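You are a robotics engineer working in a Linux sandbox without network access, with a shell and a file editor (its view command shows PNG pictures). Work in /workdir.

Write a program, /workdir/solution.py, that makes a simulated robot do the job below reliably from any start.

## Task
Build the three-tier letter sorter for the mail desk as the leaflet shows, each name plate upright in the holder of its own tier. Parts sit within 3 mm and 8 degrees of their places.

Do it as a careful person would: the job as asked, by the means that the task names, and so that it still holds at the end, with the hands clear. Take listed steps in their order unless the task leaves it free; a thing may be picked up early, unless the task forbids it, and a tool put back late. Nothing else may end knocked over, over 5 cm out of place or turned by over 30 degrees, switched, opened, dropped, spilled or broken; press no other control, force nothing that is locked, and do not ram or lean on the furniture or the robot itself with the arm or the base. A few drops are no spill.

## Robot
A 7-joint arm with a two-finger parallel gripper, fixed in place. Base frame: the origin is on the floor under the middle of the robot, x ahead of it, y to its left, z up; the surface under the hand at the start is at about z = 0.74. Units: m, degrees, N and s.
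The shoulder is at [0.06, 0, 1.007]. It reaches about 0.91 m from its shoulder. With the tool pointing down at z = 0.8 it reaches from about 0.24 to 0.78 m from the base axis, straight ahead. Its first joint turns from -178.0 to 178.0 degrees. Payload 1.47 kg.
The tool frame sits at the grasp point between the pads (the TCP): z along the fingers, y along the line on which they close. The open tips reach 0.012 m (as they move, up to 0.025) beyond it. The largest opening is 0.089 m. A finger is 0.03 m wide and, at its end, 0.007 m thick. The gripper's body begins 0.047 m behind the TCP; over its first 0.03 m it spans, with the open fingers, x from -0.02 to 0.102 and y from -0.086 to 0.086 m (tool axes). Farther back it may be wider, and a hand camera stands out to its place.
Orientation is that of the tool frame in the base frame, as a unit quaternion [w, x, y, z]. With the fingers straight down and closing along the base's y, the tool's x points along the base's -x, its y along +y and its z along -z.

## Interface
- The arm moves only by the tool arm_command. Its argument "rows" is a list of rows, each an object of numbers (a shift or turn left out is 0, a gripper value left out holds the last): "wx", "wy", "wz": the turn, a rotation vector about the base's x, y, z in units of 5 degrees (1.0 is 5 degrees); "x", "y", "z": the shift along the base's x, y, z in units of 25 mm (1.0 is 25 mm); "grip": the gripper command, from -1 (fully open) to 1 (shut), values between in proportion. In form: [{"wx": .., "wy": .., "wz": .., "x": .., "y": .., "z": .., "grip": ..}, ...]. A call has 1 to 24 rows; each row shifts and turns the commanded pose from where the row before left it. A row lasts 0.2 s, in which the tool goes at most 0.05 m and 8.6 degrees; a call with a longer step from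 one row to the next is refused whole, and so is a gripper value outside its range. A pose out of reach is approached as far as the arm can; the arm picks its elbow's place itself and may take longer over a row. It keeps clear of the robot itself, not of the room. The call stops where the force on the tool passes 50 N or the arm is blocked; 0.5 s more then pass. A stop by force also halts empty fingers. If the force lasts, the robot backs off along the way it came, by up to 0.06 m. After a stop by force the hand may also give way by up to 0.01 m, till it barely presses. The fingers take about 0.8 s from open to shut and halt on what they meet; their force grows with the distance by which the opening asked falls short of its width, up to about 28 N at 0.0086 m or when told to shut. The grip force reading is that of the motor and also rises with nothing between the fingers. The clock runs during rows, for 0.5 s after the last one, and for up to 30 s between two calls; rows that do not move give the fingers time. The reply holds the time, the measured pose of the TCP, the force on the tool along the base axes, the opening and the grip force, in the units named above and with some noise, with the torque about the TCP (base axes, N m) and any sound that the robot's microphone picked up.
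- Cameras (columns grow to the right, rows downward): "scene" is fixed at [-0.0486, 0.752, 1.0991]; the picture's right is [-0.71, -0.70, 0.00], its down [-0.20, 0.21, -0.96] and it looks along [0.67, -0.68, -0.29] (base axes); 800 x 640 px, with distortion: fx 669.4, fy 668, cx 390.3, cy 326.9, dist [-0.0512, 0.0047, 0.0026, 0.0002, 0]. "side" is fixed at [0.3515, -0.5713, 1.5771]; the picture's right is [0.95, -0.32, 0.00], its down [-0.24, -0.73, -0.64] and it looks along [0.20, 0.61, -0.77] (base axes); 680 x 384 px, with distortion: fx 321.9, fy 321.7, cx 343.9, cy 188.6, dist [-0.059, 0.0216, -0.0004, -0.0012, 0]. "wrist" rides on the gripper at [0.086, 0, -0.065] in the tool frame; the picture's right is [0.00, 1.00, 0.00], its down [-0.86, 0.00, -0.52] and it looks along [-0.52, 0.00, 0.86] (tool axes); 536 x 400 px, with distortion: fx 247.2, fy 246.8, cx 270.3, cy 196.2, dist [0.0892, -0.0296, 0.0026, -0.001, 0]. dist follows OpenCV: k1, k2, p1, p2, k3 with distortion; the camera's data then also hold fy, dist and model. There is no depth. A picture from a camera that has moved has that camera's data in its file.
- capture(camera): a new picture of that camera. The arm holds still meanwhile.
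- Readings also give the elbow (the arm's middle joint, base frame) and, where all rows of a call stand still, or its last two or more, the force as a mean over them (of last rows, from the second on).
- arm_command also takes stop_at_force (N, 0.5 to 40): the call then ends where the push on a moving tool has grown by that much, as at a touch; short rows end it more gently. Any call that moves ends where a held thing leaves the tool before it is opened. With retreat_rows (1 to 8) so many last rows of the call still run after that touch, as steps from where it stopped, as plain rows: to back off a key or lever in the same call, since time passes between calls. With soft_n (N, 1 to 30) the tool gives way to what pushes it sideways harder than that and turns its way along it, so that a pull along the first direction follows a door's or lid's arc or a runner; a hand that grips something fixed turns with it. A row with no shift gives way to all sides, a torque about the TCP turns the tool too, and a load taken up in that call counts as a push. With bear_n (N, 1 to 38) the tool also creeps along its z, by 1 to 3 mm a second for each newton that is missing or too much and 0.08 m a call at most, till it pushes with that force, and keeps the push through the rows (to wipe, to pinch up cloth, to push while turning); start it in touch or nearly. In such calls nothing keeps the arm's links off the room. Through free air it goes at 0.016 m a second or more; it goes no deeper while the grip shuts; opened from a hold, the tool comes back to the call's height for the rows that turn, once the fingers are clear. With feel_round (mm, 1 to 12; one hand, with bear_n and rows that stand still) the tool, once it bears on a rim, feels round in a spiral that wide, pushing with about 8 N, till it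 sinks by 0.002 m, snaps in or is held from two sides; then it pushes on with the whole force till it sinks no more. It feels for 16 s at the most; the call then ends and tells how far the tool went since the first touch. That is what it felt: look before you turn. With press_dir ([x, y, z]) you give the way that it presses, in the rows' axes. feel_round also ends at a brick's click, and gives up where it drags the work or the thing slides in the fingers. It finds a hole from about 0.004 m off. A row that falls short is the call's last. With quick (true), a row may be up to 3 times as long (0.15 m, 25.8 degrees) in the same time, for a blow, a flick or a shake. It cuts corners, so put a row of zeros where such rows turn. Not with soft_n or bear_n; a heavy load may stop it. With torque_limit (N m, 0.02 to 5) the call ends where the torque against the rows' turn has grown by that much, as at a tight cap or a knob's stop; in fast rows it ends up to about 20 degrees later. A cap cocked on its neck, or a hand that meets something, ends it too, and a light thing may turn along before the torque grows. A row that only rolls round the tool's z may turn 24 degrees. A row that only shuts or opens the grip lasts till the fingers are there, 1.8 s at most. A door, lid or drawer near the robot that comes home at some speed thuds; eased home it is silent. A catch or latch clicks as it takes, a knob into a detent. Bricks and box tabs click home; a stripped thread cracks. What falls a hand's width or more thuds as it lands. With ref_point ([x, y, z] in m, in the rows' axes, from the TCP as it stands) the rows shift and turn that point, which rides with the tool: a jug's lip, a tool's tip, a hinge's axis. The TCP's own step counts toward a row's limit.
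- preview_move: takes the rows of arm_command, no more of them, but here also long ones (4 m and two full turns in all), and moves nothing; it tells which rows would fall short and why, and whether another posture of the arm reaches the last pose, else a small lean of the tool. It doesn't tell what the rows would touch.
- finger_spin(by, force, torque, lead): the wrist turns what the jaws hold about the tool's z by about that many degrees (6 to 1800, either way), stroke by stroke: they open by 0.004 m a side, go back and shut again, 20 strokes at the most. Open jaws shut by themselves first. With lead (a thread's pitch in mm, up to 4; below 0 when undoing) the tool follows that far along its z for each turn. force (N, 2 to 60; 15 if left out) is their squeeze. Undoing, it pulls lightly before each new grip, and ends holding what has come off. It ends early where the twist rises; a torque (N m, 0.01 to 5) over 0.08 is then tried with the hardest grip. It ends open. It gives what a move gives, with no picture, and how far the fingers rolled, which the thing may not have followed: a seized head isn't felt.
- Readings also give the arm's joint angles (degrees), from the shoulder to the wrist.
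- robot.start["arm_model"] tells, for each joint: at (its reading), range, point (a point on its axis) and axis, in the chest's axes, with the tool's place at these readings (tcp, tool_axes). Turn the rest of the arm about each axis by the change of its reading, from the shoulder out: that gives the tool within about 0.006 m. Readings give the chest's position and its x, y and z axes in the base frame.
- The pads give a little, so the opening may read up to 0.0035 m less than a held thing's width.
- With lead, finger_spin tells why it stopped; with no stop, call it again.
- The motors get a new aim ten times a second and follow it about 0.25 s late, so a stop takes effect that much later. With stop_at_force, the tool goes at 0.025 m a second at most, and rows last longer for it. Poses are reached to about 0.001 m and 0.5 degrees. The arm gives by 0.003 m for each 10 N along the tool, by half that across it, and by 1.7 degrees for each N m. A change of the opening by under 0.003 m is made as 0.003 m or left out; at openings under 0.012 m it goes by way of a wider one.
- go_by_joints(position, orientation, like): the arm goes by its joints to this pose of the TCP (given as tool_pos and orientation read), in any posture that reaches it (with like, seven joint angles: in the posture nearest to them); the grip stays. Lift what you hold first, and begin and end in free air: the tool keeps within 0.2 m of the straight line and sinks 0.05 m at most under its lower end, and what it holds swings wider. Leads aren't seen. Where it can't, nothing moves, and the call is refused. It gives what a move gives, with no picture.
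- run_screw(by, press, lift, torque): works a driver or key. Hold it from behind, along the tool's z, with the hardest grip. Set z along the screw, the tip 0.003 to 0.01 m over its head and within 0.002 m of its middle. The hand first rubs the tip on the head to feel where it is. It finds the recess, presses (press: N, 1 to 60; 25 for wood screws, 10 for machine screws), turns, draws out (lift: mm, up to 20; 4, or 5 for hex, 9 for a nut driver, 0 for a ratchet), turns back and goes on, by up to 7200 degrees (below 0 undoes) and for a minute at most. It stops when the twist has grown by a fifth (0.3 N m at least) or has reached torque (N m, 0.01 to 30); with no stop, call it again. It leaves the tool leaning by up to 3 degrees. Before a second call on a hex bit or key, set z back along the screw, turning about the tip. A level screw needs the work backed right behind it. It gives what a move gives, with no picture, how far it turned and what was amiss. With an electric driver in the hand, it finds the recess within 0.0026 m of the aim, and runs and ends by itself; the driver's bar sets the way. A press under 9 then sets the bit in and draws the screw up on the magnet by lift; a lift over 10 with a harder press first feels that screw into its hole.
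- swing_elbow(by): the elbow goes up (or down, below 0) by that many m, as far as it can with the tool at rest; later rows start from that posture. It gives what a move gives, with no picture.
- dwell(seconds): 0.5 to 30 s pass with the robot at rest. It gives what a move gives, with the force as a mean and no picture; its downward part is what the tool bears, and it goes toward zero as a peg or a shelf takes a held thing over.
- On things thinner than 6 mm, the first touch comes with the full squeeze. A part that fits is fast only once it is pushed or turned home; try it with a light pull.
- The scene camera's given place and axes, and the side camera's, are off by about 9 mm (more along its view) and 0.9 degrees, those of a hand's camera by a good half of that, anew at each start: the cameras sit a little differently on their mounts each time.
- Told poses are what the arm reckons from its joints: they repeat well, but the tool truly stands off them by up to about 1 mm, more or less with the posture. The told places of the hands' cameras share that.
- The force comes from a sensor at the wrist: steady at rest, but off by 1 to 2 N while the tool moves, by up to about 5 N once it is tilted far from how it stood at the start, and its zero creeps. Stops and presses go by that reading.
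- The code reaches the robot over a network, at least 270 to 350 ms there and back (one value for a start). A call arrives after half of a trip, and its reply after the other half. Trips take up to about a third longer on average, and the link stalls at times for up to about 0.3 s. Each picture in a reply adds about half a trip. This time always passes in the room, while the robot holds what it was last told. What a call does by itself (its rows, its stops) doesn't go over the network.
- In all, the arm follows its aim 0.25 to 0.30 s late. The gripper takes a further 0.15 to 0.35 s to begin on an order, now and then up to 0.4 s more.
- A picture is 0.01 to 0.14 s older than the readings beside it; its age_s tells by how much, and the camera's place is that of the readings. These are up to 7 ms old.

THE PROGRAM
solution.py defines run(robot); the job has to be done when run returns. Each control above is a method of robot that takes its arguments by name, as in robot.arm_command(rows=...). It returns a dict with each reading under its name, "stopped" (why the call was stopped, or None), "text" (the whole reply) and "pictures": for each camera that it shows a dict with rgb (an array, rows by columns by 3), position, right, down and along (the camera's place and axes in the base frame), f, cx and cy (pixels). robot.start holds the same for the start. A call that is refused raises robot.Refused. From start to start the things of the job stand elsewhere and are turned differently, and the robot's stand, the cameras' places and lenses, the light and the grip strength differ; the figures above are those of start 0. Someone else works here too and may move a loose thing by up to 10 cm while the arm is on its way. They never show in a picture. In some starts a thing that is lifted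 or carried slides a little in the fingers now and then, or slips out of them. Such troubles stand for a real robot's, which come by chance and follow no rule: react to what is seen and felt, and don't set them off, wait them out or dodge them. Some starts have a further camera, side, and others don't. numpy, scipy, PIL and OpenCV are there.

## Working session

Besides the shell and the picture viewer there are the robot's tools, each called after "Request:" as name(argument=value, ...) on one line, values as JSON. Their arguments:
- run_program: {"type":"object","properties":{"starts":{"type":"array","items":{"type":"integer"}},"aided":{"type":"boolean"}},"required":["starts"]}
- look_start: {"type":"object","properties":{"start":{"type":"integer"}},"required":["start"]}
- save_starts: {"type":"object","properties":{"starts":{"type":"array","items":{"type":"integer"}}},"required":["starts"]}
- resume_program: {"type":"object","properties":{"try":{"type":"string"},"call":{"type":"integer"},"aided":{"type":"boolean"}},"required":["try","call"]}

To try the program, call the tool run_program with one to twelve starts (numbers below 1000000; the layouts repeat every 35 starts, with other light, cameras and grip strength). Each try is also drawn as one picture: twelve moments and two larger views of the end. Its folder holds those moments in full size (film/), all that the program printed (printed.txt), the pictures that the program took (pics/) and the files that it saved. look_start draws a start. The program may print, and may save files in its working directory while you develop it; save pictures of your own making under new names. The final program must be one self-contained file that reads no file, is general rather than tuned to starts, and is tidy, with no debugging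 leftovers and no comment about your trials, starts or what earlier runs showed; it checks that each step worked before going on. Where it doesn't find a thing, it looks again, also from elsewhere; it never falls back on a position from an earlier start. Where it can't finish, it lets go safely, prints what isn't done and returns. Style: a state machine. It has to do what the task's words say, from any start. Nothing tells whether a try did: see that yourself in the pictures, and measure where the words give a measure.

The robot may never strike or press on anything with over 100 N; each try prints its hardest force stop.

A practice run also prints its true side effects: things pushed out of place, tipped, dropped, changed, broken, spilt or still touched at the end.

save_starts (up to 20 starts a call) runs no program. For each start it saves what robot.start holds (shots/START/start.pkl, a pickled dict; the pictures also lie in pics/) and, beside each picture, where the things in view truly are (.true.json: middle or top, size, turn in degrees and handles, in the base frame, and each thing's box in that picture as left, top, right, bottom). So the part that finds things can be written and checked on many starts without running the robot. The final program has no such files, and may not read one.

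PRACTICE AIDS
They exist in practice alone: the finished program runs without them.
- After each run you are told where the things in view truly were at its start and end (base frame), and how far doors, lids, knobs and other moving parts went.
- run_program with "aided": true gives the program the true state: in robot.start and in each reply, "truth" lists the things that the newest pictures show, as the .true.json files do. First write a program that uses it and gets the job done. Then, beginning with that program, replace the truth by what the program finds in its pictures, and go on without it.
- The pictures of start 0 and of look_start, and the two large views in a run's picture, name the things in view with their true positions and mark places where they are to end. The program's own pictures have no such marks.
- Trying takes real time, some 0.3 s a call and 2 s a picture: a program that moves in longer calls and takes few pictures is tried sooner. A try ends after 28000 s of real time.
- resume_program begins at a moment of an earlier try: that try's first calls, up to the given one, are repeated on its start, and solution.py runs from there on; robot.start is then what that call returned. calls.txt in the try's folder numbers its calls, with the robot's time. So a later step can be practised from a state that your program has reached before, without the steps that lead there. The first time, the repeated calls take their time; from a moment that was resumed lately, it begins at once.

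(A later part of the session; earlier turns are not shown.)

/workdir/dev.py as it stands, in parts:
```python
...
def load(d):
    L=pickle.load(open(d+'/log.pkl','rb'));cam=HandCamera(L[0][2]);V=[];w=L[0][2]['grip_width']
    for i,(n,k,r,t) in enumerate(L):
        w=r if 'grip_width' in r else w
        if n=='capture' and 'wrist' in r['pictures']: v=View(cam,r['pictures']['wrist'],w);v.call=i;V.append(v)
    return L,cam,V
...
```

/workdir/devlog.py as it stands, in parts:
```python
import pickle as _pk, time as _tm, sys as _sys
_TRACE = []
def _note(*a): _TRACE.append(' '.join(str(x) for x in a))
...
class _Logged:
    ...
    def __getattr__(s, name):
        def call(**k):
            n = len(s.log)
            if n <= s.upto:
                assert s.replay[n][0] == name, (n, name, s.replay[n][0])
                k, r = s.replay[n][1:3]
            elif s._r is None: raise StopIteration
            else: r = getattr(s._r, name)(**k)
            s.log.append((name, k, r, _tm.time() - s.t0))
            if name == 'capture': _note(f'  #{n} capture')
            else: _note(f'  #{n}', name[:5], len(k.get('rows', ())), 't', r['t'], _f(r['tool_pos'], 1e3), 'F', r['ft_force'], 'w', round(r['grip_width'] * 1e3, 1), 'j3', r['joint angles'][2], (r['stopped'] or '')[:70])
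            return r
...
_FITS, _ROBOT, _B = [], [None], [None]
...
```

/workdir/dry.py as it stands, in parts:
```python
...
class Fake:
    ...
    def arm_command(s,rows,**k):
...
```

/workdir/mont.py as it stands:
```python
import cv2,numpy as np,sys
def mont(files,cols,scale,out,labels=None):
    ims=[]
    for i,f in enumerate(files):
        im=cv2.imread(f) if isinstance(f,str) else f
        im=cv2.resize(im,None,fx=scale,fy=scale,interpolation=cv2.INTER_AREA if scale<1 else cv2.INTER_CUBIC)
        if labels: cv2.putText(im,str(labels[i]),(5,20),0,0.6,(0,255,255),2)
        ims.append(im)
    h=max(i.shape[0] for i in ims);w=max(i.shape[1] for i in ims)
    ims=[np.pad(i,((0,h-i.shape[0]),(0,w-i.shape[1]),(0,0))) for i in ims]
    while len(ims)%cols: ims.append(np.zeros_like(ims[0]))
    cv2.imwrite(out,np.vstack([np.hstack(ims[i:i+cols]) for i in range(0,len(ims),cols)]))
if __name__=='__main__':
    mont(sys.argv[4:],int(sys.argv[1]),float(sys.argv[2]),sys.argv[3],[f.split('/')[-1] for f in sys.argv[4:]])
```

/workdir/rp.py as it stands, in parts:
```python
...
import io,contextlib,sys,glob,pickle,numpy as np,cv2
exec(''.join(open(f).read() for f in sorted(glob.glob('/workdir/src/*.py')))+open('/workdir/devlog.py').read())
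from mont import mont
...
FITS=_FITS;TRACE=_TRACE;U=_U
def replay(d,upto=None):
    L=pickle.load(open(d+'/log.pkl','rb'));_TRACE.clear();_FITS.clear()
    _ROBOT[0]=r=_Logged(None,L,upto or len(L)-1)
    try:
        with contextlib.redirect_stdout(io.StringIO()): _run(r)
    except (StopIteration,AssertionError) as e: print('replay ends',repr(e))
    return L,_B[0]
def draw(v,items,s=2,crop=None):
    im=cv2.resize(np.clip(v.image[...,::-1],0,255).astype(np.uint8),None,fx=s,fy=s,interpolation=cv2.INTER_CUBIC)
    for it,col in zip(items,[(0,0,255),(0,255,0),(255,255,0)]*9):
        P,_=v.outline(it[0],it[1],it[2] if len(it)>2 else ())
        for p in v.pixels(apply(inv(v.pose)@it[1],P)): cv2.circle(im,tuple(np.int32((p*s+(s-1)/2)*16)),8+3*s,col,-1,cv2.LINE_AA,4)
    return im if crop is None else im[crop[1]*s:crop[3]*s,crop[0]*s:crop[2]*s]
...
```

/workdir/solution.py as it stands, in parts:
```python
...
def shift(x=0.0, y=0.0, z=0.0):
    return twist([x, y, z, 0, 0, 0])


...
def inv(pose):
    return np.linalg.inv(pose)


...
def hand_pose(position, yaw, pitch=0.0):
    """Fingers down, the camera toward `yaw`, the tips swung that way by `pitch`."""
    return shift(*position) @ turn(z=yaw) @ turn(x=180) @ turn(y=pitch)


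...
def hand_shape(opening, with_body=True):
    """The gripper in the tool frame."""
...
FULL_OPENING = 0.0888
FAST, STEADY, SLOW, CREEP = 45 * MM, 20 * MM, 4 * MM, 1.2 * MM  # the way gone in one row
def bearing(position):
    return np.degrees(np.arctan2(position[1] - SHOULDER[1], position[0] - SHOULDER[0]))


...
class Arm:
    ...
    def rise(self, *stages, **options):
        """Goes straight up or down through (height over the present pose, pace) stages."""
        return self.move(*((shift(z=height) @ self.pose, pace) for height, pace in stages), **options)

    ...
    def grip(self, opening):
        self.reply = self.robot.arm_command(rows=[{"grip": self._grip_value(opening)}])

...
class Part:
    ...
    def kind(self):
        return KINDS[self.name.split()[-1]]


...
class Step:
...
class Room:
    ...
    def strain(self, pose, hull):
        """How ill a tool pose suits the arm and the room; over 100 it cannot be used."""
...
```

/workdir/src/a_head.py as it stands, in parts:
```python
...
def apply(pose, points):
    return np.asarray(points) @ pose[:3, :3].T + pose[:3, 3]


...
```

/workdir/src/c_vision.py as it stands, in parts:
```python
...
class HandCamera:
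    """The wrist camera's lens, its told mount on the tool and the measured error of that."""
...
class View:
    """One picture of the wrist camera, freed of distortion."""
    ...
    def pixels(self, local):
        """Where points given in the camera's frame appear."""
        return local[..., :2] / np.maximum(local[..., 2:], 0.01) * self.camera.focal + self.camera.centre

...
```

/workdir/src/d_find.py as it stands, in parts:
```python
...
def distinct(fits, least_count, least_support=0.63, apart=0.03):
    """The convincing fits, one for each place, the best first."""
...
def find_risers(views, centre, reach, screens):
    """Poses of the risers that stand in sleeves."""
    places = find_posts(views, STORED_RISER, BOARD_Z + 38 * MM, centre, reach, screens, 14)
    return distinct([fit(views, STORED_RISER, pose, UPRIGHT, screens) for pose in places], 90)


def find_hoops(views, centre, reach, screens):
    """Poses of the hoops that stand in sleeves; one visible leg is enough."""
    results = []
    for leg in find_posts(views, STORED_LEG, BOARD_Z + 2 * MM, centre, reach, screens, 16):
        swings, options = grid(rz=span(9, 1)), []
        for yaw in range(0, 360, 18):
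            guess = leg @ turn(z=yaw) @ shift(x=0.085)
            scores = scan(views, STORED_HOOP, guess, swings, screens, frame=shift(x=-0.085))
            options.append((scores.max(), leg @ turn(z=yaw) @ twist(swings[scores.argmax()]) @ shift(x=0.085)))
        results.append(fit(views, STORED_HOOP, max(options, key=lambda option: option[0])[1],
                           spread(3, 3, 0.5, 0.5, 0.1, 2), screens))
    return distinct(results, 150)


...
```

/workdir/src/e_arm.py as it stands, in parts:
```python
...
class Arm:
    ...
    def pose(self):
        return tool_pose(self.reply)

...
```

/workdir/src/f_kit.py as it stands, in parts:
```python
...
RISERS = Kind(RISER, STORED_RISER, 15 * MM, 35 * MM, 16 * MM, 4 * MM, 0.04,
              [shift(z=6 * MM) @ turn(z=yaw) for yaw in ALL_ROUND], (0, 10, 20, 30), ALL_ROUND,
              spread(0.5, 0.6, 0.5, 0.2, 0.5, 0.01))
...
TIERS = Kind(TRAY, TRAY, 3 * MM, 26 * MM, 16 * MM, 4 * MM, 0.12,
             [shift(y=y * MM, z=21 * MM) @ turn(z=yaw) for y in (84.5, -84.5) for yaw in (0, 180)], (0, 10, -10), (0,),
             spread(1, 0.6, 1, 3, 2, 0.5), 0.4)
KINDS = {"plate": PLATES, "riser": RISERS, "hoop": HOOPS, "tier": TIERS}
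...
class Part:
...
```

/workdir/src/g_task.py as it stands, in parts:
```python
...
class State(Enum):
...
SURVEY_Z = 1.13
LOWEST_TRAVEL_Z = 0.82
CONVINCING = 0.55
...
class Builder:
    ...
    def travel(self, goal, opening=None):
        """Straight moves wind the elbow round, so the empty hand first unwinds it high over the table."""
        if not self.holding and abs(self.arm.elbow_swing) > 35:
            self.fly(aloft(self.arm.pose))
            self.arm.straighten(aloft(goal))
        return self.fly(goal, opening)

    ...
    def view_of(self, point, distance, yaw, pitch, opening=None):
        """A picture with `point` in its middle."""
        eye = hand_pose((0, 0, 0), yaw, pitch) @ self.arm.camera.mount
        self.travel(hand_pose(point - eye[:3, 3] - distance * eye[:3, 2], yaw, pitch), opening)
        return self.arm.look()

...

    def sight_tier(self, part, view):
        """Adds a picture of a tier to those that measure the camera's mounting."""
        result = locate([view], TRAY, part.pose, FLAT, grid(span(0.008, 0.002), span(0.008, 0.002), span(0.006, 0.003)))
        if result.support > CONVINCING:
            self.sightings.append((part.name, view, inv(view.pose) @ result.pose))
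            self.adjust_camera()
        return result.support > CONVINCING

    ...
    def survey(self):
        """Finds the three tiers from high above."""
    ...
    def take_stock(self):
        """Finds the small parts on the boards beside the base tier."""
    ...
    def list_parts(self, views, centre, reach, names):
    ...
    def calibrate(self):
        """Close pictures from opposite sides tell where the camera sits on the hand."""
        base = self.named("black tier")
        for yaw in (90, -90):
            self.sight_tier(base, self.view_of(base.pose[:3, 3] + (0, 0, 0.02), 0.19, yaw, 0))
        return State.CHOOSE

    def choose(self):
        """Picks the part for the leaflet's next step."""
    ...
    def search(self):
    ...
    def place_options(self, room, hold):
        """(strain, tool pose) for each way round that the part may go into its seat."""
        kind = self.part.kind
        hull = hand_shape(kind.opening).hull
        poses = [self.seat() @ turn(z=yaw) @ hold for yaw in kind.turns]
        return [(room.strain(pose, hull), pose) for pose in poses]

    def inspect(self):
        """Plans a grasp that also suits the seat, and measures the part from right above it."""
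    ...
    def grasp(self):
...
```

```bash
cd /workdir; tail -14 runs/018_start103/trace.txt | cut -c1-200; echo; tail -14 runs/018_start111/trace.txt | cut -c1-200; echo; grep -n "" runs/018_start110/trace.txt | sed -n '/CHOOSE blue/,/after call 118/p' | cut -d: -f2- | cut -c1-170; python - <<'E'
import pickle
for s,ns in ((103,(100,101,102,103)),(111,(122,123,124))):
    L=pickle.load(open(f'/workdir/runs/018_start{s}/log.pkl','rb'))
    for n in ns:
        r=L[n][2]
        if 't' in r: print(s,n,r['gripper_force'],r['wrist_torque'],[l for l in r['text'].split('\n') if ':' not in l[:26] or 'sound' in l or 'hear' in l],[k for k in r if k not in L[1][2]])
E
```

```text
  #97 capture
    refit n=82 s=0.77 d [ 0.2  0.2 -0.  -0.   0.   0. ] at [582.2 215.9 800.3] -177.1
CHOOSE blue tier onto the black tier [after call 97]
INSPECT blue tier onto the black tier [after call 97]
  #98 arm_c 12 t 242.4 [556.5 451.  832.6] F [0.2, -0.1, -0.3] w 25.6 j3 11.1 
  #99 capture
    refit n=186 s=0.77 d [0.4 0.3 0.1 0.2 0.  0.1] at [554.1 366.9 748.3] 178.7
GRASP blue tier onto the black tier [after call 99]
  #100 arm_c 9 t 245.9 [556.1 451.7 783.6] F [0.2, -0.2, 0.0] w 25.6 j3 10.5 
  #101 arm_c 1 t 247.3 [556.2 451.7 783.8] F [0.4, -0.4, 0.2] w 2.9 j3 10.5 
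  #102 arm_c 4 t 248.9 [557.  451.9 808.2] F [0.2, -0.2, -2.4] w 2.9 j3 12.6 
AIM blue tier onto the black tier [after call 102]
  #103 arm_c 24 t 252.6 [544.8 383.  975.1] F [0.5, -0.6, -0.2] w 0.0 j3 13.4 stopped in row 14: the held thing left the tool; the commanded pose is
GIVE_UP blue tier onto the black tier [after call 103]

CHOOSE yellow plate onto the blue tier [after call 116]
INSPECT yellow plate onto the blue tier [after call 116]
  #117 arm_c 7 t 278.4 [ 476.9   36.3 1130.1] F [-0.4, 0.4, 0.0] w 26.0 j3 -46.1 
  #118 go_by 0 t 280.4 [ 291.8  420.6 1129.6] F [-0.4, 0.4, -0.1] w 26.0 j3 -7.0 
  #119 arm_c 12 t 284.0 [353.5 528.  840.6] F [-0.2, 0.6, -0.2] w 20.0 j3 -5.8 
  #120 capture
    refit n=60 s=0.92 d [-0.1  0.1 -0.3 -0.  -0.  -0. ] at [352.5 528.3 762.9] 90.1
GRASP yellow plate onto the blue tier [after call 120]
  #121 arm_c 9 t 287.4 [352.4 528.3 789.5] F [-0.2, 0.4, 0.0] w 20.0 j3 -4.9 
  #122 arm_c 1 t 289.0 [352.4 528.3 789.6] F [-0.2, 0.5, 0.1] w 2.9 j3 -5.0 
  #123 arm_c 4 t 290.8 [352.2 528.  815.1] F [0.0, 0.5, -0.3] w 0.0 j3 -4.9 stopped in row 4: the held thing left the tool; the commanded pose is 
AIM yellow plate onto the blue tier [after call 123]
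  #124 arm_c 18 t 295.2 [382.2 121.3 890.2] F [-0.1, 0.5, -0.1] w 0.0 j3 -21.8 
GIVE_UP yellow plate onto the blue tier [after call 124]

CHOOSE blue tier onto the black tier [after call 96]
INSPECT blue tier onto the black tier [after call 96]
  #97 arm_c 12 t 239.6 [482.  180.3 833.5] F [-0.2, 0.7, -0.2] w 25.7 j3 19.0 
  #98 capture
    refit n=228 s=0.79 d [-0.3  0.6  0.1  0.   0.  -0.1] at [481.4 264.3 748.1] -0.1
GRASP blue tier onto the black tier [after call 98]
  #99 arm_c 9 t 243.2 [481.6 179.  782.7] F [0.1, 0.7, 0.1] w 25.7 j3 20.9 
  #100 arm_c 1 t 244.9 [481.3 179.1 782.6] F [-0.2, 1.1, -0.3] w 2.7 j3 21.1 
  #101 arm_c 4 t 246.5 [480.7 178.6 807.6] F [0.4, 0.6, -3.2] w 3.1 j3 22.1 
AIM blue tier onto the black tier [after call 101]
  #102 arm_c 19 t 251.3 [505.9   3.4 884.9] F [-0.1, 0.5, -3.0] w 3.1 j3 12.3 
  #103 capture
    aim n=115 s=0.57 d [ 0.4 -0.5 -0.3 -0.4 -0.1  0. ] at [510.7  88.3 850.8] -3.0
    refit n=284 s=0.67 d [ 0.7  0.1  0.5  0.2 -0.1  0.1] at [505.7   8.3 740.5] -3.1
INSERT blue tier onto the black tier [after call 103]
  #104 arm_c 14 t 256.7 [500.3 -77.  872.4] F [0.5, 0.4, -3.1] w 3.1 j3 7.0 
  #105 arm_c 24 t 262.4 [500.9 -77.  865.5] F [-0.1, 0.9, -2.9] w 3.1 j3 6.9 
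  #106 arm_c 2 t 263.6 [500.5 -76.2 864.6] F [0.3, 0.8, -3.0] w 3.1 j3 6.9 
  #107 arm_c 7 t 265.4 [500.7 -76.8 861.5] F [-0.2, 0.5, -2.6] w 2.7 j3 6.8 stopped in row 5: the force on the tool changed by as much as was aske
  #108 arm_c 1 t 266.5 [500.1 -77.2 863.5] F [0.0, 0.6, -2.5] w 2.7 j3 6.8 
  #109 arm_c 12 t 269.8 [500.8 -77.1 861.5] F [-0.7, 0.8, -1.2] w 2.7 j3 6.8 
  #110 arm_c 6 t 271.3 [500.8 -77.1 861.6] F [-0.3, 0.9, -2.3] w 2.7 j3 6.8 stopped in row 3: the force on the tool changed by as much as was aske
  #111 arm_c 1 t 272.4 [499.3 -76.6 863.9] F [0.3, 0.5, -2.8] w 2.7 j3 6.8 
  #112 arm_c 12 t 275.7 [500.6 -76.8 861.4] F [-0.3, 0.5, -2.1] w 2.7 j3 6.7 
  #113 arm_c 6 t 277.2 [500.5 -76.5 861.5] F [0.1, 1.3, -2.4] w 2.7 j3 6.7 stopped in row 3: the force on the tool changed by as much as was aske
  #114 arm_c 1 t 278.3 [499.7 -75.5 863.7] F [0.1, 0.4, -2.6] w 2.7 j3 6.8 
  #115 arm_c 12 t 281.6 [499.9 -76.1 861.6] F [-0.2, -0.1, -0.1] w 2.7 j3 6.7 
  #116 arm_c 6 t 283.2 [499.7 -76.1 861.7] F [0.3, 0.6, -2.0] w 2.7 j3 6.6 stopped in row 4: the force on the tool changed by as much as was aske
  #117 arm_c 1 t 284.4 [499.5 -76.1 863.7] F [0.1, 0.6, -2.9] w 2.7 j3 6.6 
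  #118 arm_c 6 t 286.5 [499.3 -76.4 884.4] F [0.4, 0.7, -2.9] w 2.7 j3 6.6 
AIM blue tier onto the black tier [after call 118]
103 100 0.0 [0.02, 0.03, 0.0] ["joints allow a turn about the tool's z of: [140.0, -240.0]"] []
103 101 20.6 [0.03, 0.03, 0.01] ["joints allow a turn about the tool's z of: [140.0, -240.0]"] ['mean force']
103 102 20.3 [0.25, 0.01, -0.01] ["joints allow a turn about the tool's z of: [140.0, -240.0]"] []
103 103 18.7 [0.08, 0.08, 0.0] ["joints allow a turn about the tool's z of: [140.0, -230.0]", 'heard: thud'] ['heard', 'stopped in row 14']
111 122 25.0 [-0.06, -0.03, 0.01] ["joints allow a turn about the tool's z of: [230.0, -170.0]"] ['mean force']
111 123 22.4 [-0.08, 0.01, 0.0] ["joints allow a turn about the tool's z of: [230.0, -170.0]"] ['stopped in row 4']
111 124 22.7 [-0.08, -0.01, 0.0] ["joints allow a turn about the tool's z of: [250.0, -150.0]"] []
```

```bash
cd /workdir; cat > slips.py <<'E'
"""true place of the held part against the program's belief, at each AIM picture of aided runs"""
from rp import *
for d in sys.argv[1:]:
    L=pickle.load(open(d+'/log.pkl','rb'));T=open(d+'/trace.txt').read().split('\n');out=[]
    for i,l in enumerate(T):
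        if l.startswith('    aim'):
            import re
            n=int(re.search(r'#(\d+)',T[i-1])[1]);at=np.array(re.search(r'at \[(.*?)\]',l)[1].split(),float)
            what=[x for x in T[:i] if x.startswith('AIM')][-1].split(' onto')[0].split()[-1]
            c=[t for t in L[n][2].get('truth',[]) if t['name'].endswith(what)]
            at[2]+={'tier':20,'hoop':31.5}.get(what,0)
            if c:
                t=min(c,key=lambda t:np.linalg.norm(np.array(t['centre'])*1e3-at));e=np.array(t['centre'])*1e3-at
                if what=='tier': e[:2]=np.linalg.norm(e[:2])-5,0
                if abs(e).max()>1.8 or t.get('tilt',0)>1.5: out.append(f"{n} {what} {e.round(1)} tilt {t.get('tilt')} s{l.split('s=')[1][:4]}")
    print(d,out)
E
python slips.py runs/018_start{70,99,103,106,107,110,111,112}; python - <<'E'
import pickle
L=pickle.load(open(f'/workdir/runs/018_start110/log.pkl','rb'))
for n in (98,103,120,140):
    print(n,L[n-1][2]['tool_pos'],[t for t in L[n][2].get('truth',[]) if 'blue l' in t['name']])
E
```

```text
runs/018_start70 ['84 riser [-1.4  2.9  0.7] tilt 0 s0.77']
runs/018_start99 []
runs/018_start103 []
runs/018_start106 []
runs/018_start107 []
runs/018_start110 ['103 tier [-0.3  0.  -7.8] tilt 1 s0.57', '120 tier [ 0.3  0.  -8.3] tilt 0 s0.59', '140 tier [ 0.2  0.  -8.5] tilt 0 s0.61']
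runs/018_start111 []
runs/018_start112 []
98 [0.482, 0.1803, 0.8335] [{'name': 'blue letter tier', 'centre': [0.477, 0.264, 0.768], 'size': [0.207, 0.25, 0.04], 'yaw': -90.0, 'tilt': 0, 'foot_top_z': [0.748, 0.788]}]
103 [0.5059, 0.0034, 0.8849] [{'name': 'blue letter tier', 'centre': [0.506, 0.088, 0.863], 'size': [0.207, 0.25, 0.04], 'yaw': -93.0, 'tilt': 1, 'foot_top_z': [0.841, 0.885]}]
120 [0.5054, 0.0034, 0.8848] [{'name': 'blue letter tier', 'centre': [0.505, 0.088, 0.863], 'size': [0.207, 0.25, 0.04], 'yaw': -93.0, 'tilt': 0, 'foot_top_z': [0.842, 0.885]}]
140 [0.5045, 0.0033, 0.884] [{'name': 'blue letter tier', 'centre': [0.505, 0.088, 0.862], 'size': [0.207, 0.25, 0.04], 'yaw': -93.0, 'tilt': 0, 'foot_top_z': [0.842, 0.883]}]
```

View /workdir/runs/018_start103/film.png

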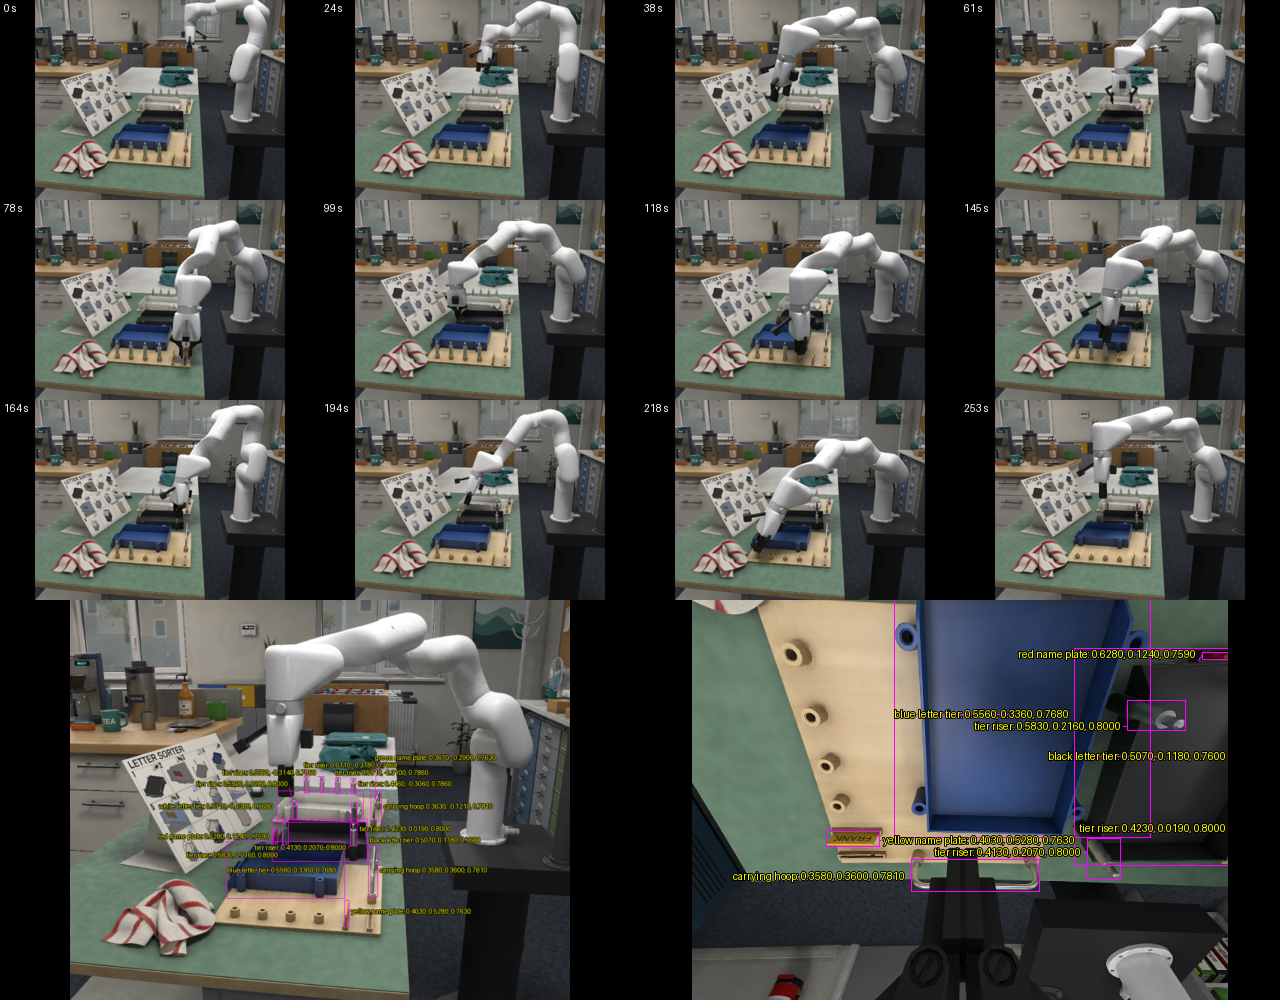

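```bash
cd /workdir; cat > t6.py <<'E'
from rp import *
import rp
_d=distinct
def dd(fits,least,**k):
    if least==90: print([(tuple((r.pose[:2,3]*1e3).round().astype(int).tolist()),round(float(r.support),2),r.count) for r in sorted(fits,key=lambda r:-r.support)[:7]])
    return _d(fits,least,**k)
rp.distinct=dd
ims=[]
for s in (106,107):
    L,b=replay(f'runs/018_start{s}',22)
    print(len(b.parts))
    ims+=[draw(v,[(p.shape,p.pose) for p in b.parts if p.kind is RISERS],1) for n,v,_ in b.sightings[-5:-1] if s==106 and 0]
for s in (70,99,112):
    T=open(f'runs/018_start{s}/trace.txt').read().split('\n')
    import re
    F=lambda l:float(re.search(r'F \[.*, (.*?)\]',l)[1])
    print(s,[(T[i].split()[1],round(F(T[i-1])-F(T[i-2]),1)) for i in range(len(T)) if T[i].startswith('AIM')])
E
python t6.py
```

```text
replay ends StopIteration()
13
replay ends StopIteration()
13
70 [('red', -0.2), ('riser', 0.0), ('riser', -0.6), ('riser', -0.6), ('riser', -0.4), ('blue', -3.6), ('yellow', -0.4), ('riser', -0.3), ('riser', -0.5), ('riser', -0.6), ('riser', -0.1), ('white', -2.8), ('green', -1.2), ('hoop', -0.9), ('hoop', -0.2)]
99 [('red', -0.5), ('riser', -0.2), ('riser', -0.1), ('riser', -0.2), ('riser', -0.4), ('blue', -2.7), ('yellow', -0.3), ('riser', -0.7), ('riser', -0.1), ('riser', -0.3), ('riser', -0.4), ('white', -3.1), ('green', -0.1), ('hoop', -0.7), ('hoop', -0.6)]
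112 [('red', -0.3), ('riser', 0.1), ('riser', -0.5), ('riser', -0.5), ('riser', -0.8), ('blue', -2.5), ('yellow', -0.4), ('riser', -0.3), ('riser', -0.2), ('riser', -0.4), ('riser', -0.1), ('white', -3.0), ('green', -0.1), ('hoop', -0.4), ('hoop', -0.8)]
```

```bash
cd /workdir; cat > t6.py <<'E'
import rp
from rp import *
_d=distinct
def dd(fits,least,**k):
    if least<200: print(least,[(tuple((r.pose[:2,3]*1e3).round().astype(int).tolist()),round(float(r.support),2),r.count) for r in sorted(fits,key=lambda r:-r.support)[:6]])
    return _d(fits,least,**k)
import __main__
Builder.list_parts.__globals__['distinct']=dd
ims=[]
for s in (106,107):
    L,b=replay(f'runs/018_start{s}',22)
    ims+=[draw(v,[(p.shape,p.pose) for p in b.parts if p.kind is not TIERS],1) for v in [f[2][0] for f in FITS if f[0]=='sight_tier'][:4:2]]
mont(ims,2,1,'v/a.png',['106w','106b','107w','107b'])
E
python t6.py | grep -v "^70"
```

```text
replay ends StopIteration()
replay ends StopIteration()
```

View /workdir/v/a.png

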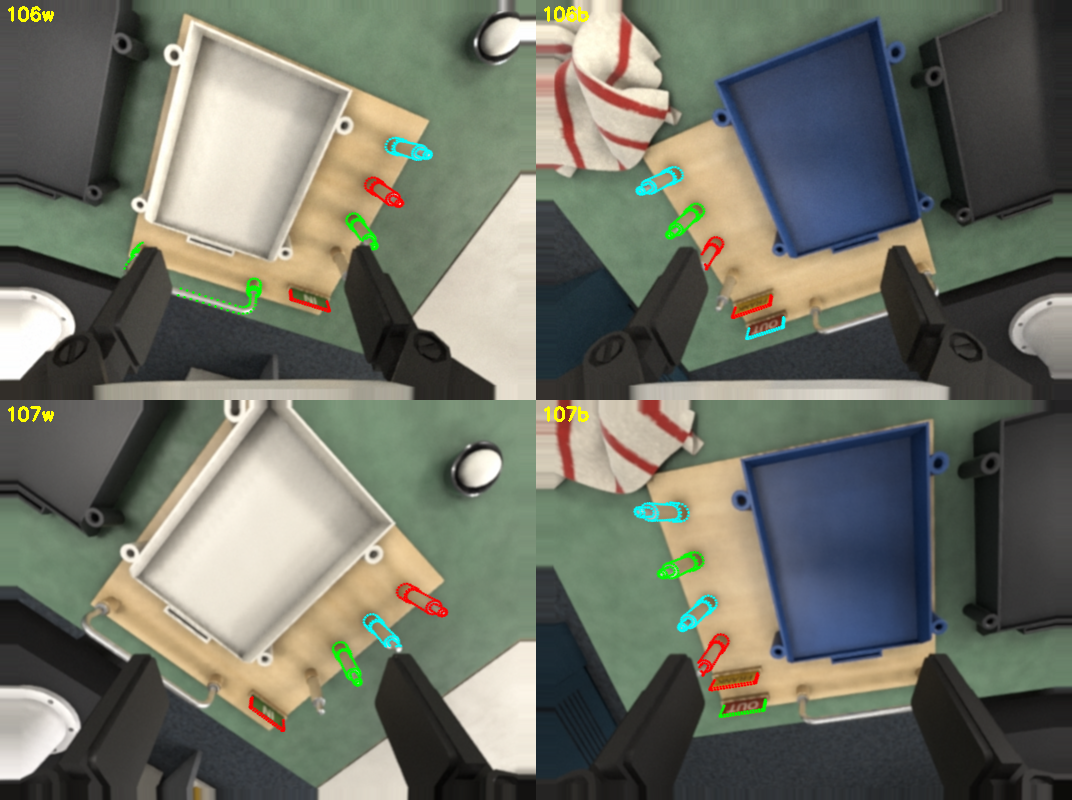

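```bash
cd /workdir; sed -i 's/\[:6\]\])/[:6]],file=sys.stderr)/' t6.py; python t6.py 2>&1 | grep -v "^70" | cut -c1-190
```

```text
150 [((264, -224), 0.64, 233), ((297, -462), 0.48, 140), ((440, -322), 0.43, 196), ((602, -439), 0.42, 192), ((438, -308), 0.41, 202), ((404, -444), 0.39, 184)]
90 [((528, -396), 0.69, 220), ((473, -398), 0.67, 219), ((418, -398), 0.66, 204), ((363, -400), 0.59, 169), ((262, -140), 0.45, 45), ((354, -320), 0.44, 156)]
150 [((259, 260), 0.61, 274), ((471, 341), 0.53, 163), ((363, 515), 0.51, 146), ((405, 498), 0.47, 168), ((271, 536), 0.46, 164), ((537, 521), 0.45, 187)]
90 [((410, 438), 0.71, 171), ((465, 438), 0.67, 223), ((520, 438), 0.66, 224), ((356, 437), 0.59, 221), ((604, 400), 0.4, 225), ((389, 349), 0.38, 195)]
150 [((308, -70), 0.63, 331), ((308, -70), 0.63, 331), ((435, -334), 0.5, 170), ((506, -334), 0.48, 155), ((491, -166), 0.46, 182), ((451, -319), 0.44, 175)]
90 [((459, -249), 0.69, 221), ((515, -249), 0.65, 201), ((570, -248), 0.64, 220), ((404, -248), 0.6, 222), ((364, 127), 0.4, 107), ((306, -155), 0.39, 224)]
150 [((307, 409), 0.63, 250), ((307, 409), 0.63, 250), ((649, 619), 0.51, 185), ((482, 506), 0.47, 144), ((717, 583), 0.46, 154), ((482, 506), 0.43, 135)]
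90 [((570, 588), 0.72, 220), ((405, 588), 0.71, 200), ((515, 588), 0.7, 221), ((460, 588), 0.69, 224), ((567, 505), 0.46, 136), ((652, 551), 0.44, 149)]
replay ends StopIteration()
replay ends StopIteration()
```

```bash
cd /workdir; python - <<'E'
def sub(f,a,b):
    s=open(f).read();assert a in s,(f,a);open(f,'w').write(s.replace(a,b,1))
d='src/d_find.py';g='src/g_task.py'
sub(d,'for pose in places], 90)','for pose in places], 90, 0.52)')
sub(d,'distinct(results, 150)','distinct(results, 150, 0.57)')
sub(g,'LOWEST_TRAVEL_Z = 0.82','LOWEST_TRAVEL_Z = 0.835')
sub(g,'''        """A picture with `point` in its middle."""
        eye = hand_pose((0, 0, 0), yaw, pitch) @ self.arm.camera.mount
        self.travel(hand_pose(point - eye[:3, 3] - distance * eye[:3, 2], yaw, pitch), opening)
''','''        """A picture with `point` in its middle, from as nearly that distance and pitch as is safe."""
        room, hull, options = self.room(), hand_shape(FULL_OPENING).hull, []
        for farther, more in itertools.product(np.arange(0, 0.25, 0.04), (0, 15, 30, 45, -15)):
            eye = hand_pose((0, 0, 0), yaw, pitch + more) @ self.arm.camera.mount
            pose = hand_pose(point - eye[:3, 3] - (distance + farther) * eye[:3, 2], yaw, pitch + more)
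            options.append((room.strain(shift(z=-0.02) @ pose, hull) + 100 * farther + abs(more) / 3, pose))
        self.travel(min(options, key=lambda option: option[0])[1], opening)
''')
sub('devlog.py','''            else: r = getattr(s._r, name)(**k)
''','''            elif name == 'arm_command' and _ARMED[0] is not None:
                rows = k['rows']; m = min(int(_ARMED[0] * len(rows)), 14); _ARMED[0] = None
                rows = [dict(x) for x in rows[:m + 2]]; rows[min(m, len(rows) - 1)]['grip'] = 1 - 2 * (_B[0].arm.opening + 0.014) / 0.0888
                r = s._r.arm_command(rows=rows + [{'z': 0}] * 2 + [{'z': 0, 'grip': 1}] + [{'z': 0}] * 4)
                r['stopped'] = 'stopped: the held thing left the tool (made up)'
            else: r = getattr(s._r, name)(**k)
''')
sub('devlog.py','_TRACE = []','_TRACE = []; _ARMED = [None]; _DROPS = {}; _LIFTS = [0]')
E
cat src/*.py devlog.py > solution.py; cat >> solution.py <<'E'
_REPLAY=None
def _run(robot):
    b=Builder(robot);b.survey();b.take_stock();b.calibrate();rng=np.random.default_rng(int(abs(robot.start['tool_pos'][0])*1e4));out=[]
    steps=b.steps
    for name,k in (('red plate',0),('riser',1),('riser',2),('yellow plate',0),('riser',3),('hoop',14),('riser',4),('green plate',0),('riser',3),('hoop',13),('blue tier',5),('white tier',5)):
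        b.steps=[Step(name,'black tier',steps[k].seat)];b.holding=False
        s=b.choose()
        while s is State.INSPECT: s=b.inspect()
        if s is not State.GRASP or b.grasp() is not State.AIM: print('skip',name);b.arm.grip(.04);b.arm.rise((.1,STEADY));continue
        _ARMED[0]=f=rng.uniform(.15,.8)
        b.travel(shift(z=.04)@min(b.place_options(b.room(b.part),b.hold),key=lambda o:o[0])[1])
        P=b.arm.pose@inv(b.hold);b.holding=False;b.parts.remove(b.part);n=len(robot.log)
        c=np.r_[P[:2,3],.75];ns=[]
        for sw in (-110,0,110):
            b.view_of(c,.27,bearing(c)+sw,12,FULL_OPENING);ns.append(len(robot.log)-1)
        out.append((name,P,ns,[(p.name,p.pose,p.shape is p.kind.stored) for p in b.parts],b.arm.camera.error));_pk.dump(out,open('drops.pkl','wb'))
E
```

```text
(no output)
```

Request:
run_program(starts=[107,112,99], aided=true)

```text
start 107: the program crashed; ended at 479 s after 168 calls; force stops 0; side effects: none; picture: runs/019_start107/film.png
truly, at the start (base frame, m): black letter tier middle [0.474, 0.168, 0.76], turned -87.0 degrees; blue letter tier middle [0.477, 0.414, 0.768], turned -90.0 degrees; tier riser middle [0.405, 0.588, 0.786], turned -90.0 degrees; tier riser middle [0.46, 0.588, 0.786], turned -90.0 degrees; tier riser middle [0.515, 0.588, 0.786], turned -90.0 degrees; tier riser middle [0.57, 0.588, 0.786], turned -90.0 degrees; carrying hoop middle [0.308, 0.41, 0.781], turned 0.0 degrees; red name plate middle [0.308, 0.578, 0.763], turned -90.0 degrees; yellow name plate middle [0.353, 0.578, 0.763], turned -90.0 degrees; white letter tier middle [0.477, -0.074, 0.768], turned -90.0 degrees; tier riser middle [0.405, -0.248, 0.786], turned -90.0 degrees; tier riser middle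 [0.46, -0.248, 0.786], turned -90.0 degrees; tier riser middle [0.515, -0.248, 0.786], turned -90.0 degrees; tier riser middle [0.57, -0.248, 0.786], turned -90.0 degrees; carrying hoop middle [0.308, -0.07, 0.781], turned 0.0 degrees; green name plate middle [0.325, -0.238, 0.763], turned -90.0 degrees
truly, at the end (base frame, m): black letter tier middle [0.474, 0.168, 0.76], turned -87.0 degrees; blue letter tier middle [0.476, 0.407, 0.768], turned -90.0 degrees; tier riser middle [0.548, 0.404, 0.76], turned -102.0 degrees; tier riser middle [0.46, 0.588, 0.786], turned -90.0 degrees; tier riser middle [0.459, 0.444, 0.76], turned -11.0 degrees; tier riser middle [0.45, 0.388, 0.76], turned 137.0 degrees; carrying hoop middle [0.459, 0.099, 0.766], turned -55.0 degrees; red name plate middle [0.323, 0.345, 0.759], turned -77.0 degrees; yellow name plate middle [0.385, 0.45, 0.753], turned -82.0 degrees; white letter tier middle [0.477, -0.074, 0.768], turned -90.0 degrees; tier riser middle [0.409, -0.075, 0.76], turned -5.0 degrees; tier riser middle [0.46, -0.248, 0.786], turned -90.0 degrees; tier riser middle [0.515, -0.248, 0.786], turned -90.0 degrees; tier riser middle [0.57, -0.248, 0.786], turned -90.0 degrees; carrying hoop middle [0.373, 0.071, 0.75], turned 90.0 degrees; green name plate middle [0.383, -0.09, 0.753], turned 96.0 degrees
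skip riser
Traceback (most recent call last):
  File "solution.py", line 1304, in run
    _run(r)
    ~~~~^^^
  File "solution.py", line 1313, in _run
    s=b.choose()
  File "solution.py", line 1296, in g
    _B[0] = self; _note(name.upper(), self.step, f'[after call {len(_ROBOT[0].log) - 1}]'); return f(self)
                                                                                                   ~^^^^^^
  File "solution.py", line 1130, in choose
    self.part = min(spare, key=lambda part: np.linalg.norm(part.pose[:2, 3] - SHOULDER[:2])
                ~~~^^^^^^^^^^^^^^^^^^^^^^^^^^^^^^^^^^^^^^^^^^^^^^^^^^^^^^^^^^^^^^^^^^^^^^^^
  File "solution.py", line 1131, in <lambda>
    + (np.linalg.norm(part.pose[:2, 3] - next_tier.pose[:2, 3]) > 0.3))
                                         ^^^^^^^^^^^^^^
AttributeError: 'NoneType' object has no attribute 'pose'

start 112: the program crashed; ended at 457 s after 169 calls; force stops 0; side effects: none; picture: runs/019_start112/film.png
truly, at the start (base frame, m): black letter tier middle [0.483, 0.075, 0.76], turned -88.0 degrees; blue letter tier middle [0.527, 0.314, 0.768], turned -90.0 degrees; tier riser middle [0.455, 0.488, 0.786], turned -90.0 degrees; tier riser middle [0.51, 0.488, 0.786], turned -90.0 degrees; tier riser middle [0.565, 0.488, 0.786], turned -90.0 degrees; tier riser middle [0.62, 0.488, 0.786], turned -90.0 degrees; carrying hoop middle [0.358, 0.31, 0.781], turned 0.0 degrees; red name plate middle [0.358, 0.478, 0.763], turned -90.0 degrees; yellow name plate middle [0.403, 0.478, 0.763], turned -90.0 degrees; white letter tier middle [0.529, -0.17, 0.768], turned -93.0 degrees; tier riser middle [0.448, -0.341, 0.786], turned -93.0 degrees; tier riser middle [0.503, -0.343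, 0.786], turned -93.0 degrees; tier riser middle [0.558, -0.346, 0.786], turned -93.0 degrees; tier riser middle [0.613, -0.349, 0.786], turned -93.0 degrees; carrying hoop middle [0.36, -0.158, 0.781], turned -3.0 degrees; green name plate middle [0.369, -0.327, 0.763], turned -93.0 degrees
truly, at the end (base frame, m): black letter tier middle [0.483, 0.075, 0.76], turned -88.0 degrees; blue letter tier middle [0.513, 0.217, 0.809], turned -86.0 degrees; tier riser middle [0.617, 0.264, 0.769], turned -150.0 degrees; tier riser middle [0.56, 0.472, 0.755], turned -103.0 degrees; tier riser middle [0.49, 0.416, 0.755], turned -69.0 degrees; carrying hoop middle [0.512, 0.164, 0.766], turned -23.0 degrees; red name plate middle [0.354, 0.419, 0.778], turned -20.0 degrees; yellow name plate middle [0.325, 0.105, 0.741], turned 122.0 degrees; white letter tier middle [0.529, -0.17, 0.768], turned -93.0 degrees; tier riser middle [0.397, 0.165, 0.8], turned -16.0 degrees; tier riser middle [0.503, -0.343, 0.786], turned -93.0 degrees; tier riser middle [0.558, -0.346, 0.786], turned -93.0 degrees; tier riser middle [0.613, -0.349, 0.786], turned -93.0 degrees; carrying hoop middle [0.36, -0.158, 0.781], turned -3.0 degrees; green name plate middle [0.397, -0.147, 0.761], turned 169.0 degrees; blue tier board middle [0.5, 0.36, 0.753], turned -90.0 degrees
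skip hoop
Traceback (most recent call last):
  File "solution.py", line 1304, in run
    _run(r)
    ~~~~^^^
  File "solution.py", line 1313, in _run
    s=b.choose()
  File "solution.py", line 1296, in g
    _B[0] = self; _note(name.upper(), self.step, f'[after call {len(_ROBOT[0].log) - 1}]'); return f(self)
                                                                                                   ~^^^^^^
  File "solution.py", line 1130, in choose
    self.part = min(spare, key=lambda part: np.linalg.norm(part.pose[:2, 3] - SHOULDER[:2])
                ~~~^^^^^^^^^^^^^^^^^^^^^^^^^^^^^^^^^^^^^^^^^^^^^^^^^^^^^^^^^^^^^^^^^^^^^^^^
  File "solution.py", line 1131, in <lambda>
    + (np.linalg.norm(part.pose[:2, 3] - next_tier.pose[:2, 3]) > 0.3))
                                         ^^^^^^^^^^^^^^
AttributeError: 'NoneType' object has no attribute 'pose'

start 99: the program crashed; ended at 477 s after 171 calls; force stops 0; side effects: none; picture: runs/019_start99/film.png
truly, at the start (base frame, m): black letter tier middle [0.564, 0.005, 0.76], turned -90.0 degrees; blue letter tier middle [0.577, 0.264, 0.768], turned -90.0 degrees; tier riser middle [0.505, 0.438, 0.786], turned -90.0 degrees; tier riser middle [0.56, 0.438, 0.786], turned -90.0 degrees; tier riser middle [0.615, 0.438, 0.786], turned -90.0 degrees; tier riser middle [0.67, 0.438, 0.786], turned -90.0 degrees; carrying hoop middle [0.408, 0.26, 0.781], turned 0.0 degrees; red name plate middle [0.408, 0.428, 0.763], turned -90.0 degrees; yellow name plate middle [0.453, 0.428, 0.763], turned -90.0 degrees; white letter tier middle [0.577, -0.224, 0.768], turned -90.0 degrees; tier riser middle [0.505, -0.398, 0.786], turned -90.0 degrees; tier riser middle [0.56, -0.398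, 0.786], turned -90.0 degrees; tier riser middle [0.615, -0.398, 0.786], turned -90.0 degrees; tier riser middle [0.67, -0.398, 0.786], turned -90.0 degrees; carrying hoop middle [0.408, -0.22, 0.781], turned 0.0 degrees; green name plate middle [0.425, -0.388, 0.763], turned -90.0 degrees
truly, at the end (base frame, m): black letter tier middle [0.564, 0.005, 0.76], turned -90.0 degrees; blue letter tier middle [0.573, 0.19, 0.786], turned -92.0 degrees; tier riser middle [0.681, 0.229, 0.77], turned -167.0 degrees; tier riser middle [0.677, 0.196, 0.775], turned -163.0 degrees; tier riser middle [0.531, 0.114, 0.748], turned 59.0 degrees; tier riser middle [0.641, -0.066, 0.751], turned -75.0 degrees; carrying hoop middle [0.481, 0.105, 0.774], turned -88.0 degrees; red name plate middle [0.435, 0.15, 0.762], turned -84.0 degrees; yellow name plate middle [0.421, 0.3, 0.749], turned -104.0 degrees; white letter tier middle [0.577, -0.224, 0.768], turned -90.0 degrees; tier riser middle [0.554, 0.028, 0.752], turned 74.0 degrees; tier riser middle [0.56, -0.398, 0.786], turned -90.0 degrees; tier riser middle [0.615, -0.398, 0.786], turned -90.0 degrees; tier riser middle [0.67, -0.398, 0.786], turned -90.0 degrees; carrying hoop middle [0.473, -0.12, 0.771], turned 16.0 degrees; green name plate middle [0.437, -0.276, 0.749], turned -90.0 degrees
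Traceback (most recent call last):
  File "solution.py", line 1304, in run
    _run(r)
    ~~~~^^^
  File "solution.py", line 1313, in _run
    s=b.choose()
  File "solution.py", line 1296, in g
    _B[0] = self; _note(name.upper(), self.step, f'[after call {len(_ROBOT[0].log) - 1}]'); return f(self)
                                                                                                   ~^^^^^^
  File "solution.py", line 1130, in choose
    self.part = min(spare, key=lambda part: np.linalg.norm(part.pose[:2, 3] - SHOULDER[:2])
                ~~~^^^^^^^^^^^^^^^^^^^^^^^^^^^^^^^^^^^^^^^^^^^^^^^^^^^^^^^^^^^^^^^^^^^^^^^^
  File "solution.py", line 1131, in <lambda>
    + (np.linalg.norm(part.pose[:2, 3] - next_tier.pose[:2, 3]) > 0.3))
                                         ^^^^^^^^^^^^^^
AttributeError: 'NoneType' object has no attribute 'pose'
```

```bash
cd /workdir; cat > dr.py <<'E'
from rp import *
def samples(dirs=('019_start107','019_start112','019_start99')):
    for d in dirs:
        L=pickle.load(open(f'runs/{d}/log.pkl','rb'));cam=HandCamera(L[0][2])
        for i,(name,P,ns,parts,err) in enumerate(pickle.load(open(f'runs/{d}/drops.pkl','rb'))):
            cam.error=err;V=[View(cam,L[n][2]['pictures']['wrist'],L[n-1][2]) for n in ns]
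            key=lambda t:(t['name'],tuple(t['centre']))
            T={key(t):t for n in ns for t in L[n][2]['truth']}
            old=[np.array(t['centre']) for l in L[:ns[0]-1] for t in l[2].get('truth',[]) if t['name'].split()[-1]==name.split()[-1]]
            c=[t for t in T.values() if t['name'].endswith(name.split()[-1]) and (' ' not in name or t['name'].startswith(name.split()[0]))]
            fresh=[t for t in c if min(np.linalg.norm(o-t['centre']) for o in old)>.004] or c
            t=min(fresh,key=lambda t:np.linalg.norm(t['centre'][:2]-P[:2,3])) if fresh else None
            yield f'{d[9:]}.{i}',name,P,V,[Part(n,p,KINDS[n.split()[-1]].stored if s else KINDS[n.split()[-1]].shape) for n,p,s in parts],t
def crop(v,im,c,half,size=170):
    p=v.pixels(apply(inv(v.pose),np.array([c])))[0];d=np.linalg.norm(v.pose[:3,3]-c);h=half*v.camera.focal/d;s=im.shape[1]/v.image.shape[1]
    k=size/(2*h*s);return cv2.warpAffine(im,np.array([[k,0,size/2-k*(p[0]*s+(s-1)/2)],[0,k,size/2-k*(p[1]*s+(s-1)/2)]]),(size,size),flags=cv2.INTER_CUBIC)
if __name__=='__main__':
    ims=[];lab=[]
    for tag,name,P,V,parts,t in samples():
        if t is None: print(tag,name,'none');continue
        print(tag,name,'h',round(P[2,3],2),'d',round(np.linalg.norm(t['centre'][:2]-P[:2,3]),2),'z',t['centre'][2],'tilt',t['tilt'],end=' | ')
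        v=V[1];ims.append(crop(v,draw(v,[],1),np.array(t['centre']),{'plate':.06,'riser':.07,'hoop':.12,'tier':.18}[name.split()[-1]]));lab.append(tag)
    mont(ims,7,1,'v/a.png',lab)
E
python dr.py
```

```text
107.0 red plate h 0.85 d 0.05 z 0.76 tilt 41 | 107.1 riser h 0.87 d 0.13 z 0.76 tilt 90 | 107.2 yellow plate h 0.85 d 0.03 z 0.762 tilt 106 | 107.3 riser h 0.87 d 0.01 z 0.76 tilt 90 | 107.4 hoop h 0.84 d 0.03 z 0.766 tilt 46 | 107.5 riser h 0.87 d 0.03 z 0.76 tilt 90 | 107.6 green plate h 0.85 d 0.05 z 0.753 tilt 90 | 107.7 riser h 0.87 d 0.03 z 0.76 tilt 90 | 107.8 hoop h 0.83 d 0.03 z 0.75 tilt 87 | 107.9 blue tier h 0.84 d 0.01 z 0.768 tilt 0 | 112.0 red plate h 0.85 d 0.04 z 0.778 tilt 90 | 112.1 riser h 0.87 d 0.09 z 0.76 tilt 90 | 112.2 riser h 0.87 d 0.09 z 0.755 tilt 90 | 112.3 yellow plate h 0.85 d 0.06 z 0.741 tilt 90 | 112.4 riser h 0.87 d 0.03 z 0.755 tilt 90 | 112.5 hoop h 0.83 d 0.01 z 0.771 tilt 52 | 112.6 riser h 0.87 d 0.06 z 0.757 tilt 67 | 112.7 green plate h 0.85 d 0.04 z 0.761 tilt 93 | 112.8 riser h 0.87 d 0.0 z 0.8 tilt 0 | 112.9 blue tier h 0.87 d 0.03 z 0.809 tilt 16 | 99.0 red plate h 0.85 d 0.0 z 0.762 tilt 15 | 99.1 riser h 0.87 d 0.06 z 0.76 tilt 90 | 99.2 riser h 0.87 d 0.03 z 0.76 tilt 90 | 99.3 yellow plate h 0.85 d 0.03 z 0.749 tilt 90 | 99.4 riser h 0.87 d 0.04 z 0.748 tilt 90 | 99.5 hoop h 0.84 d 0.03 z 0.767 tilt 61 | 99.6 riser h 0.87 d 0.02 z 0.748 tilt 90 | 99.7 green plate h 0.85 d 0.03 z 0.749 tilt 90 | 99.8 riser h 0.87 d 0.12 z 0.752 tilt 90 | 99.9 hoop h 0.84 d 0.02 z 0.771 tilt 41 | 99.10 blue tier h 0.84 d 0.01 z 0.786 tilt 10 | 
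```

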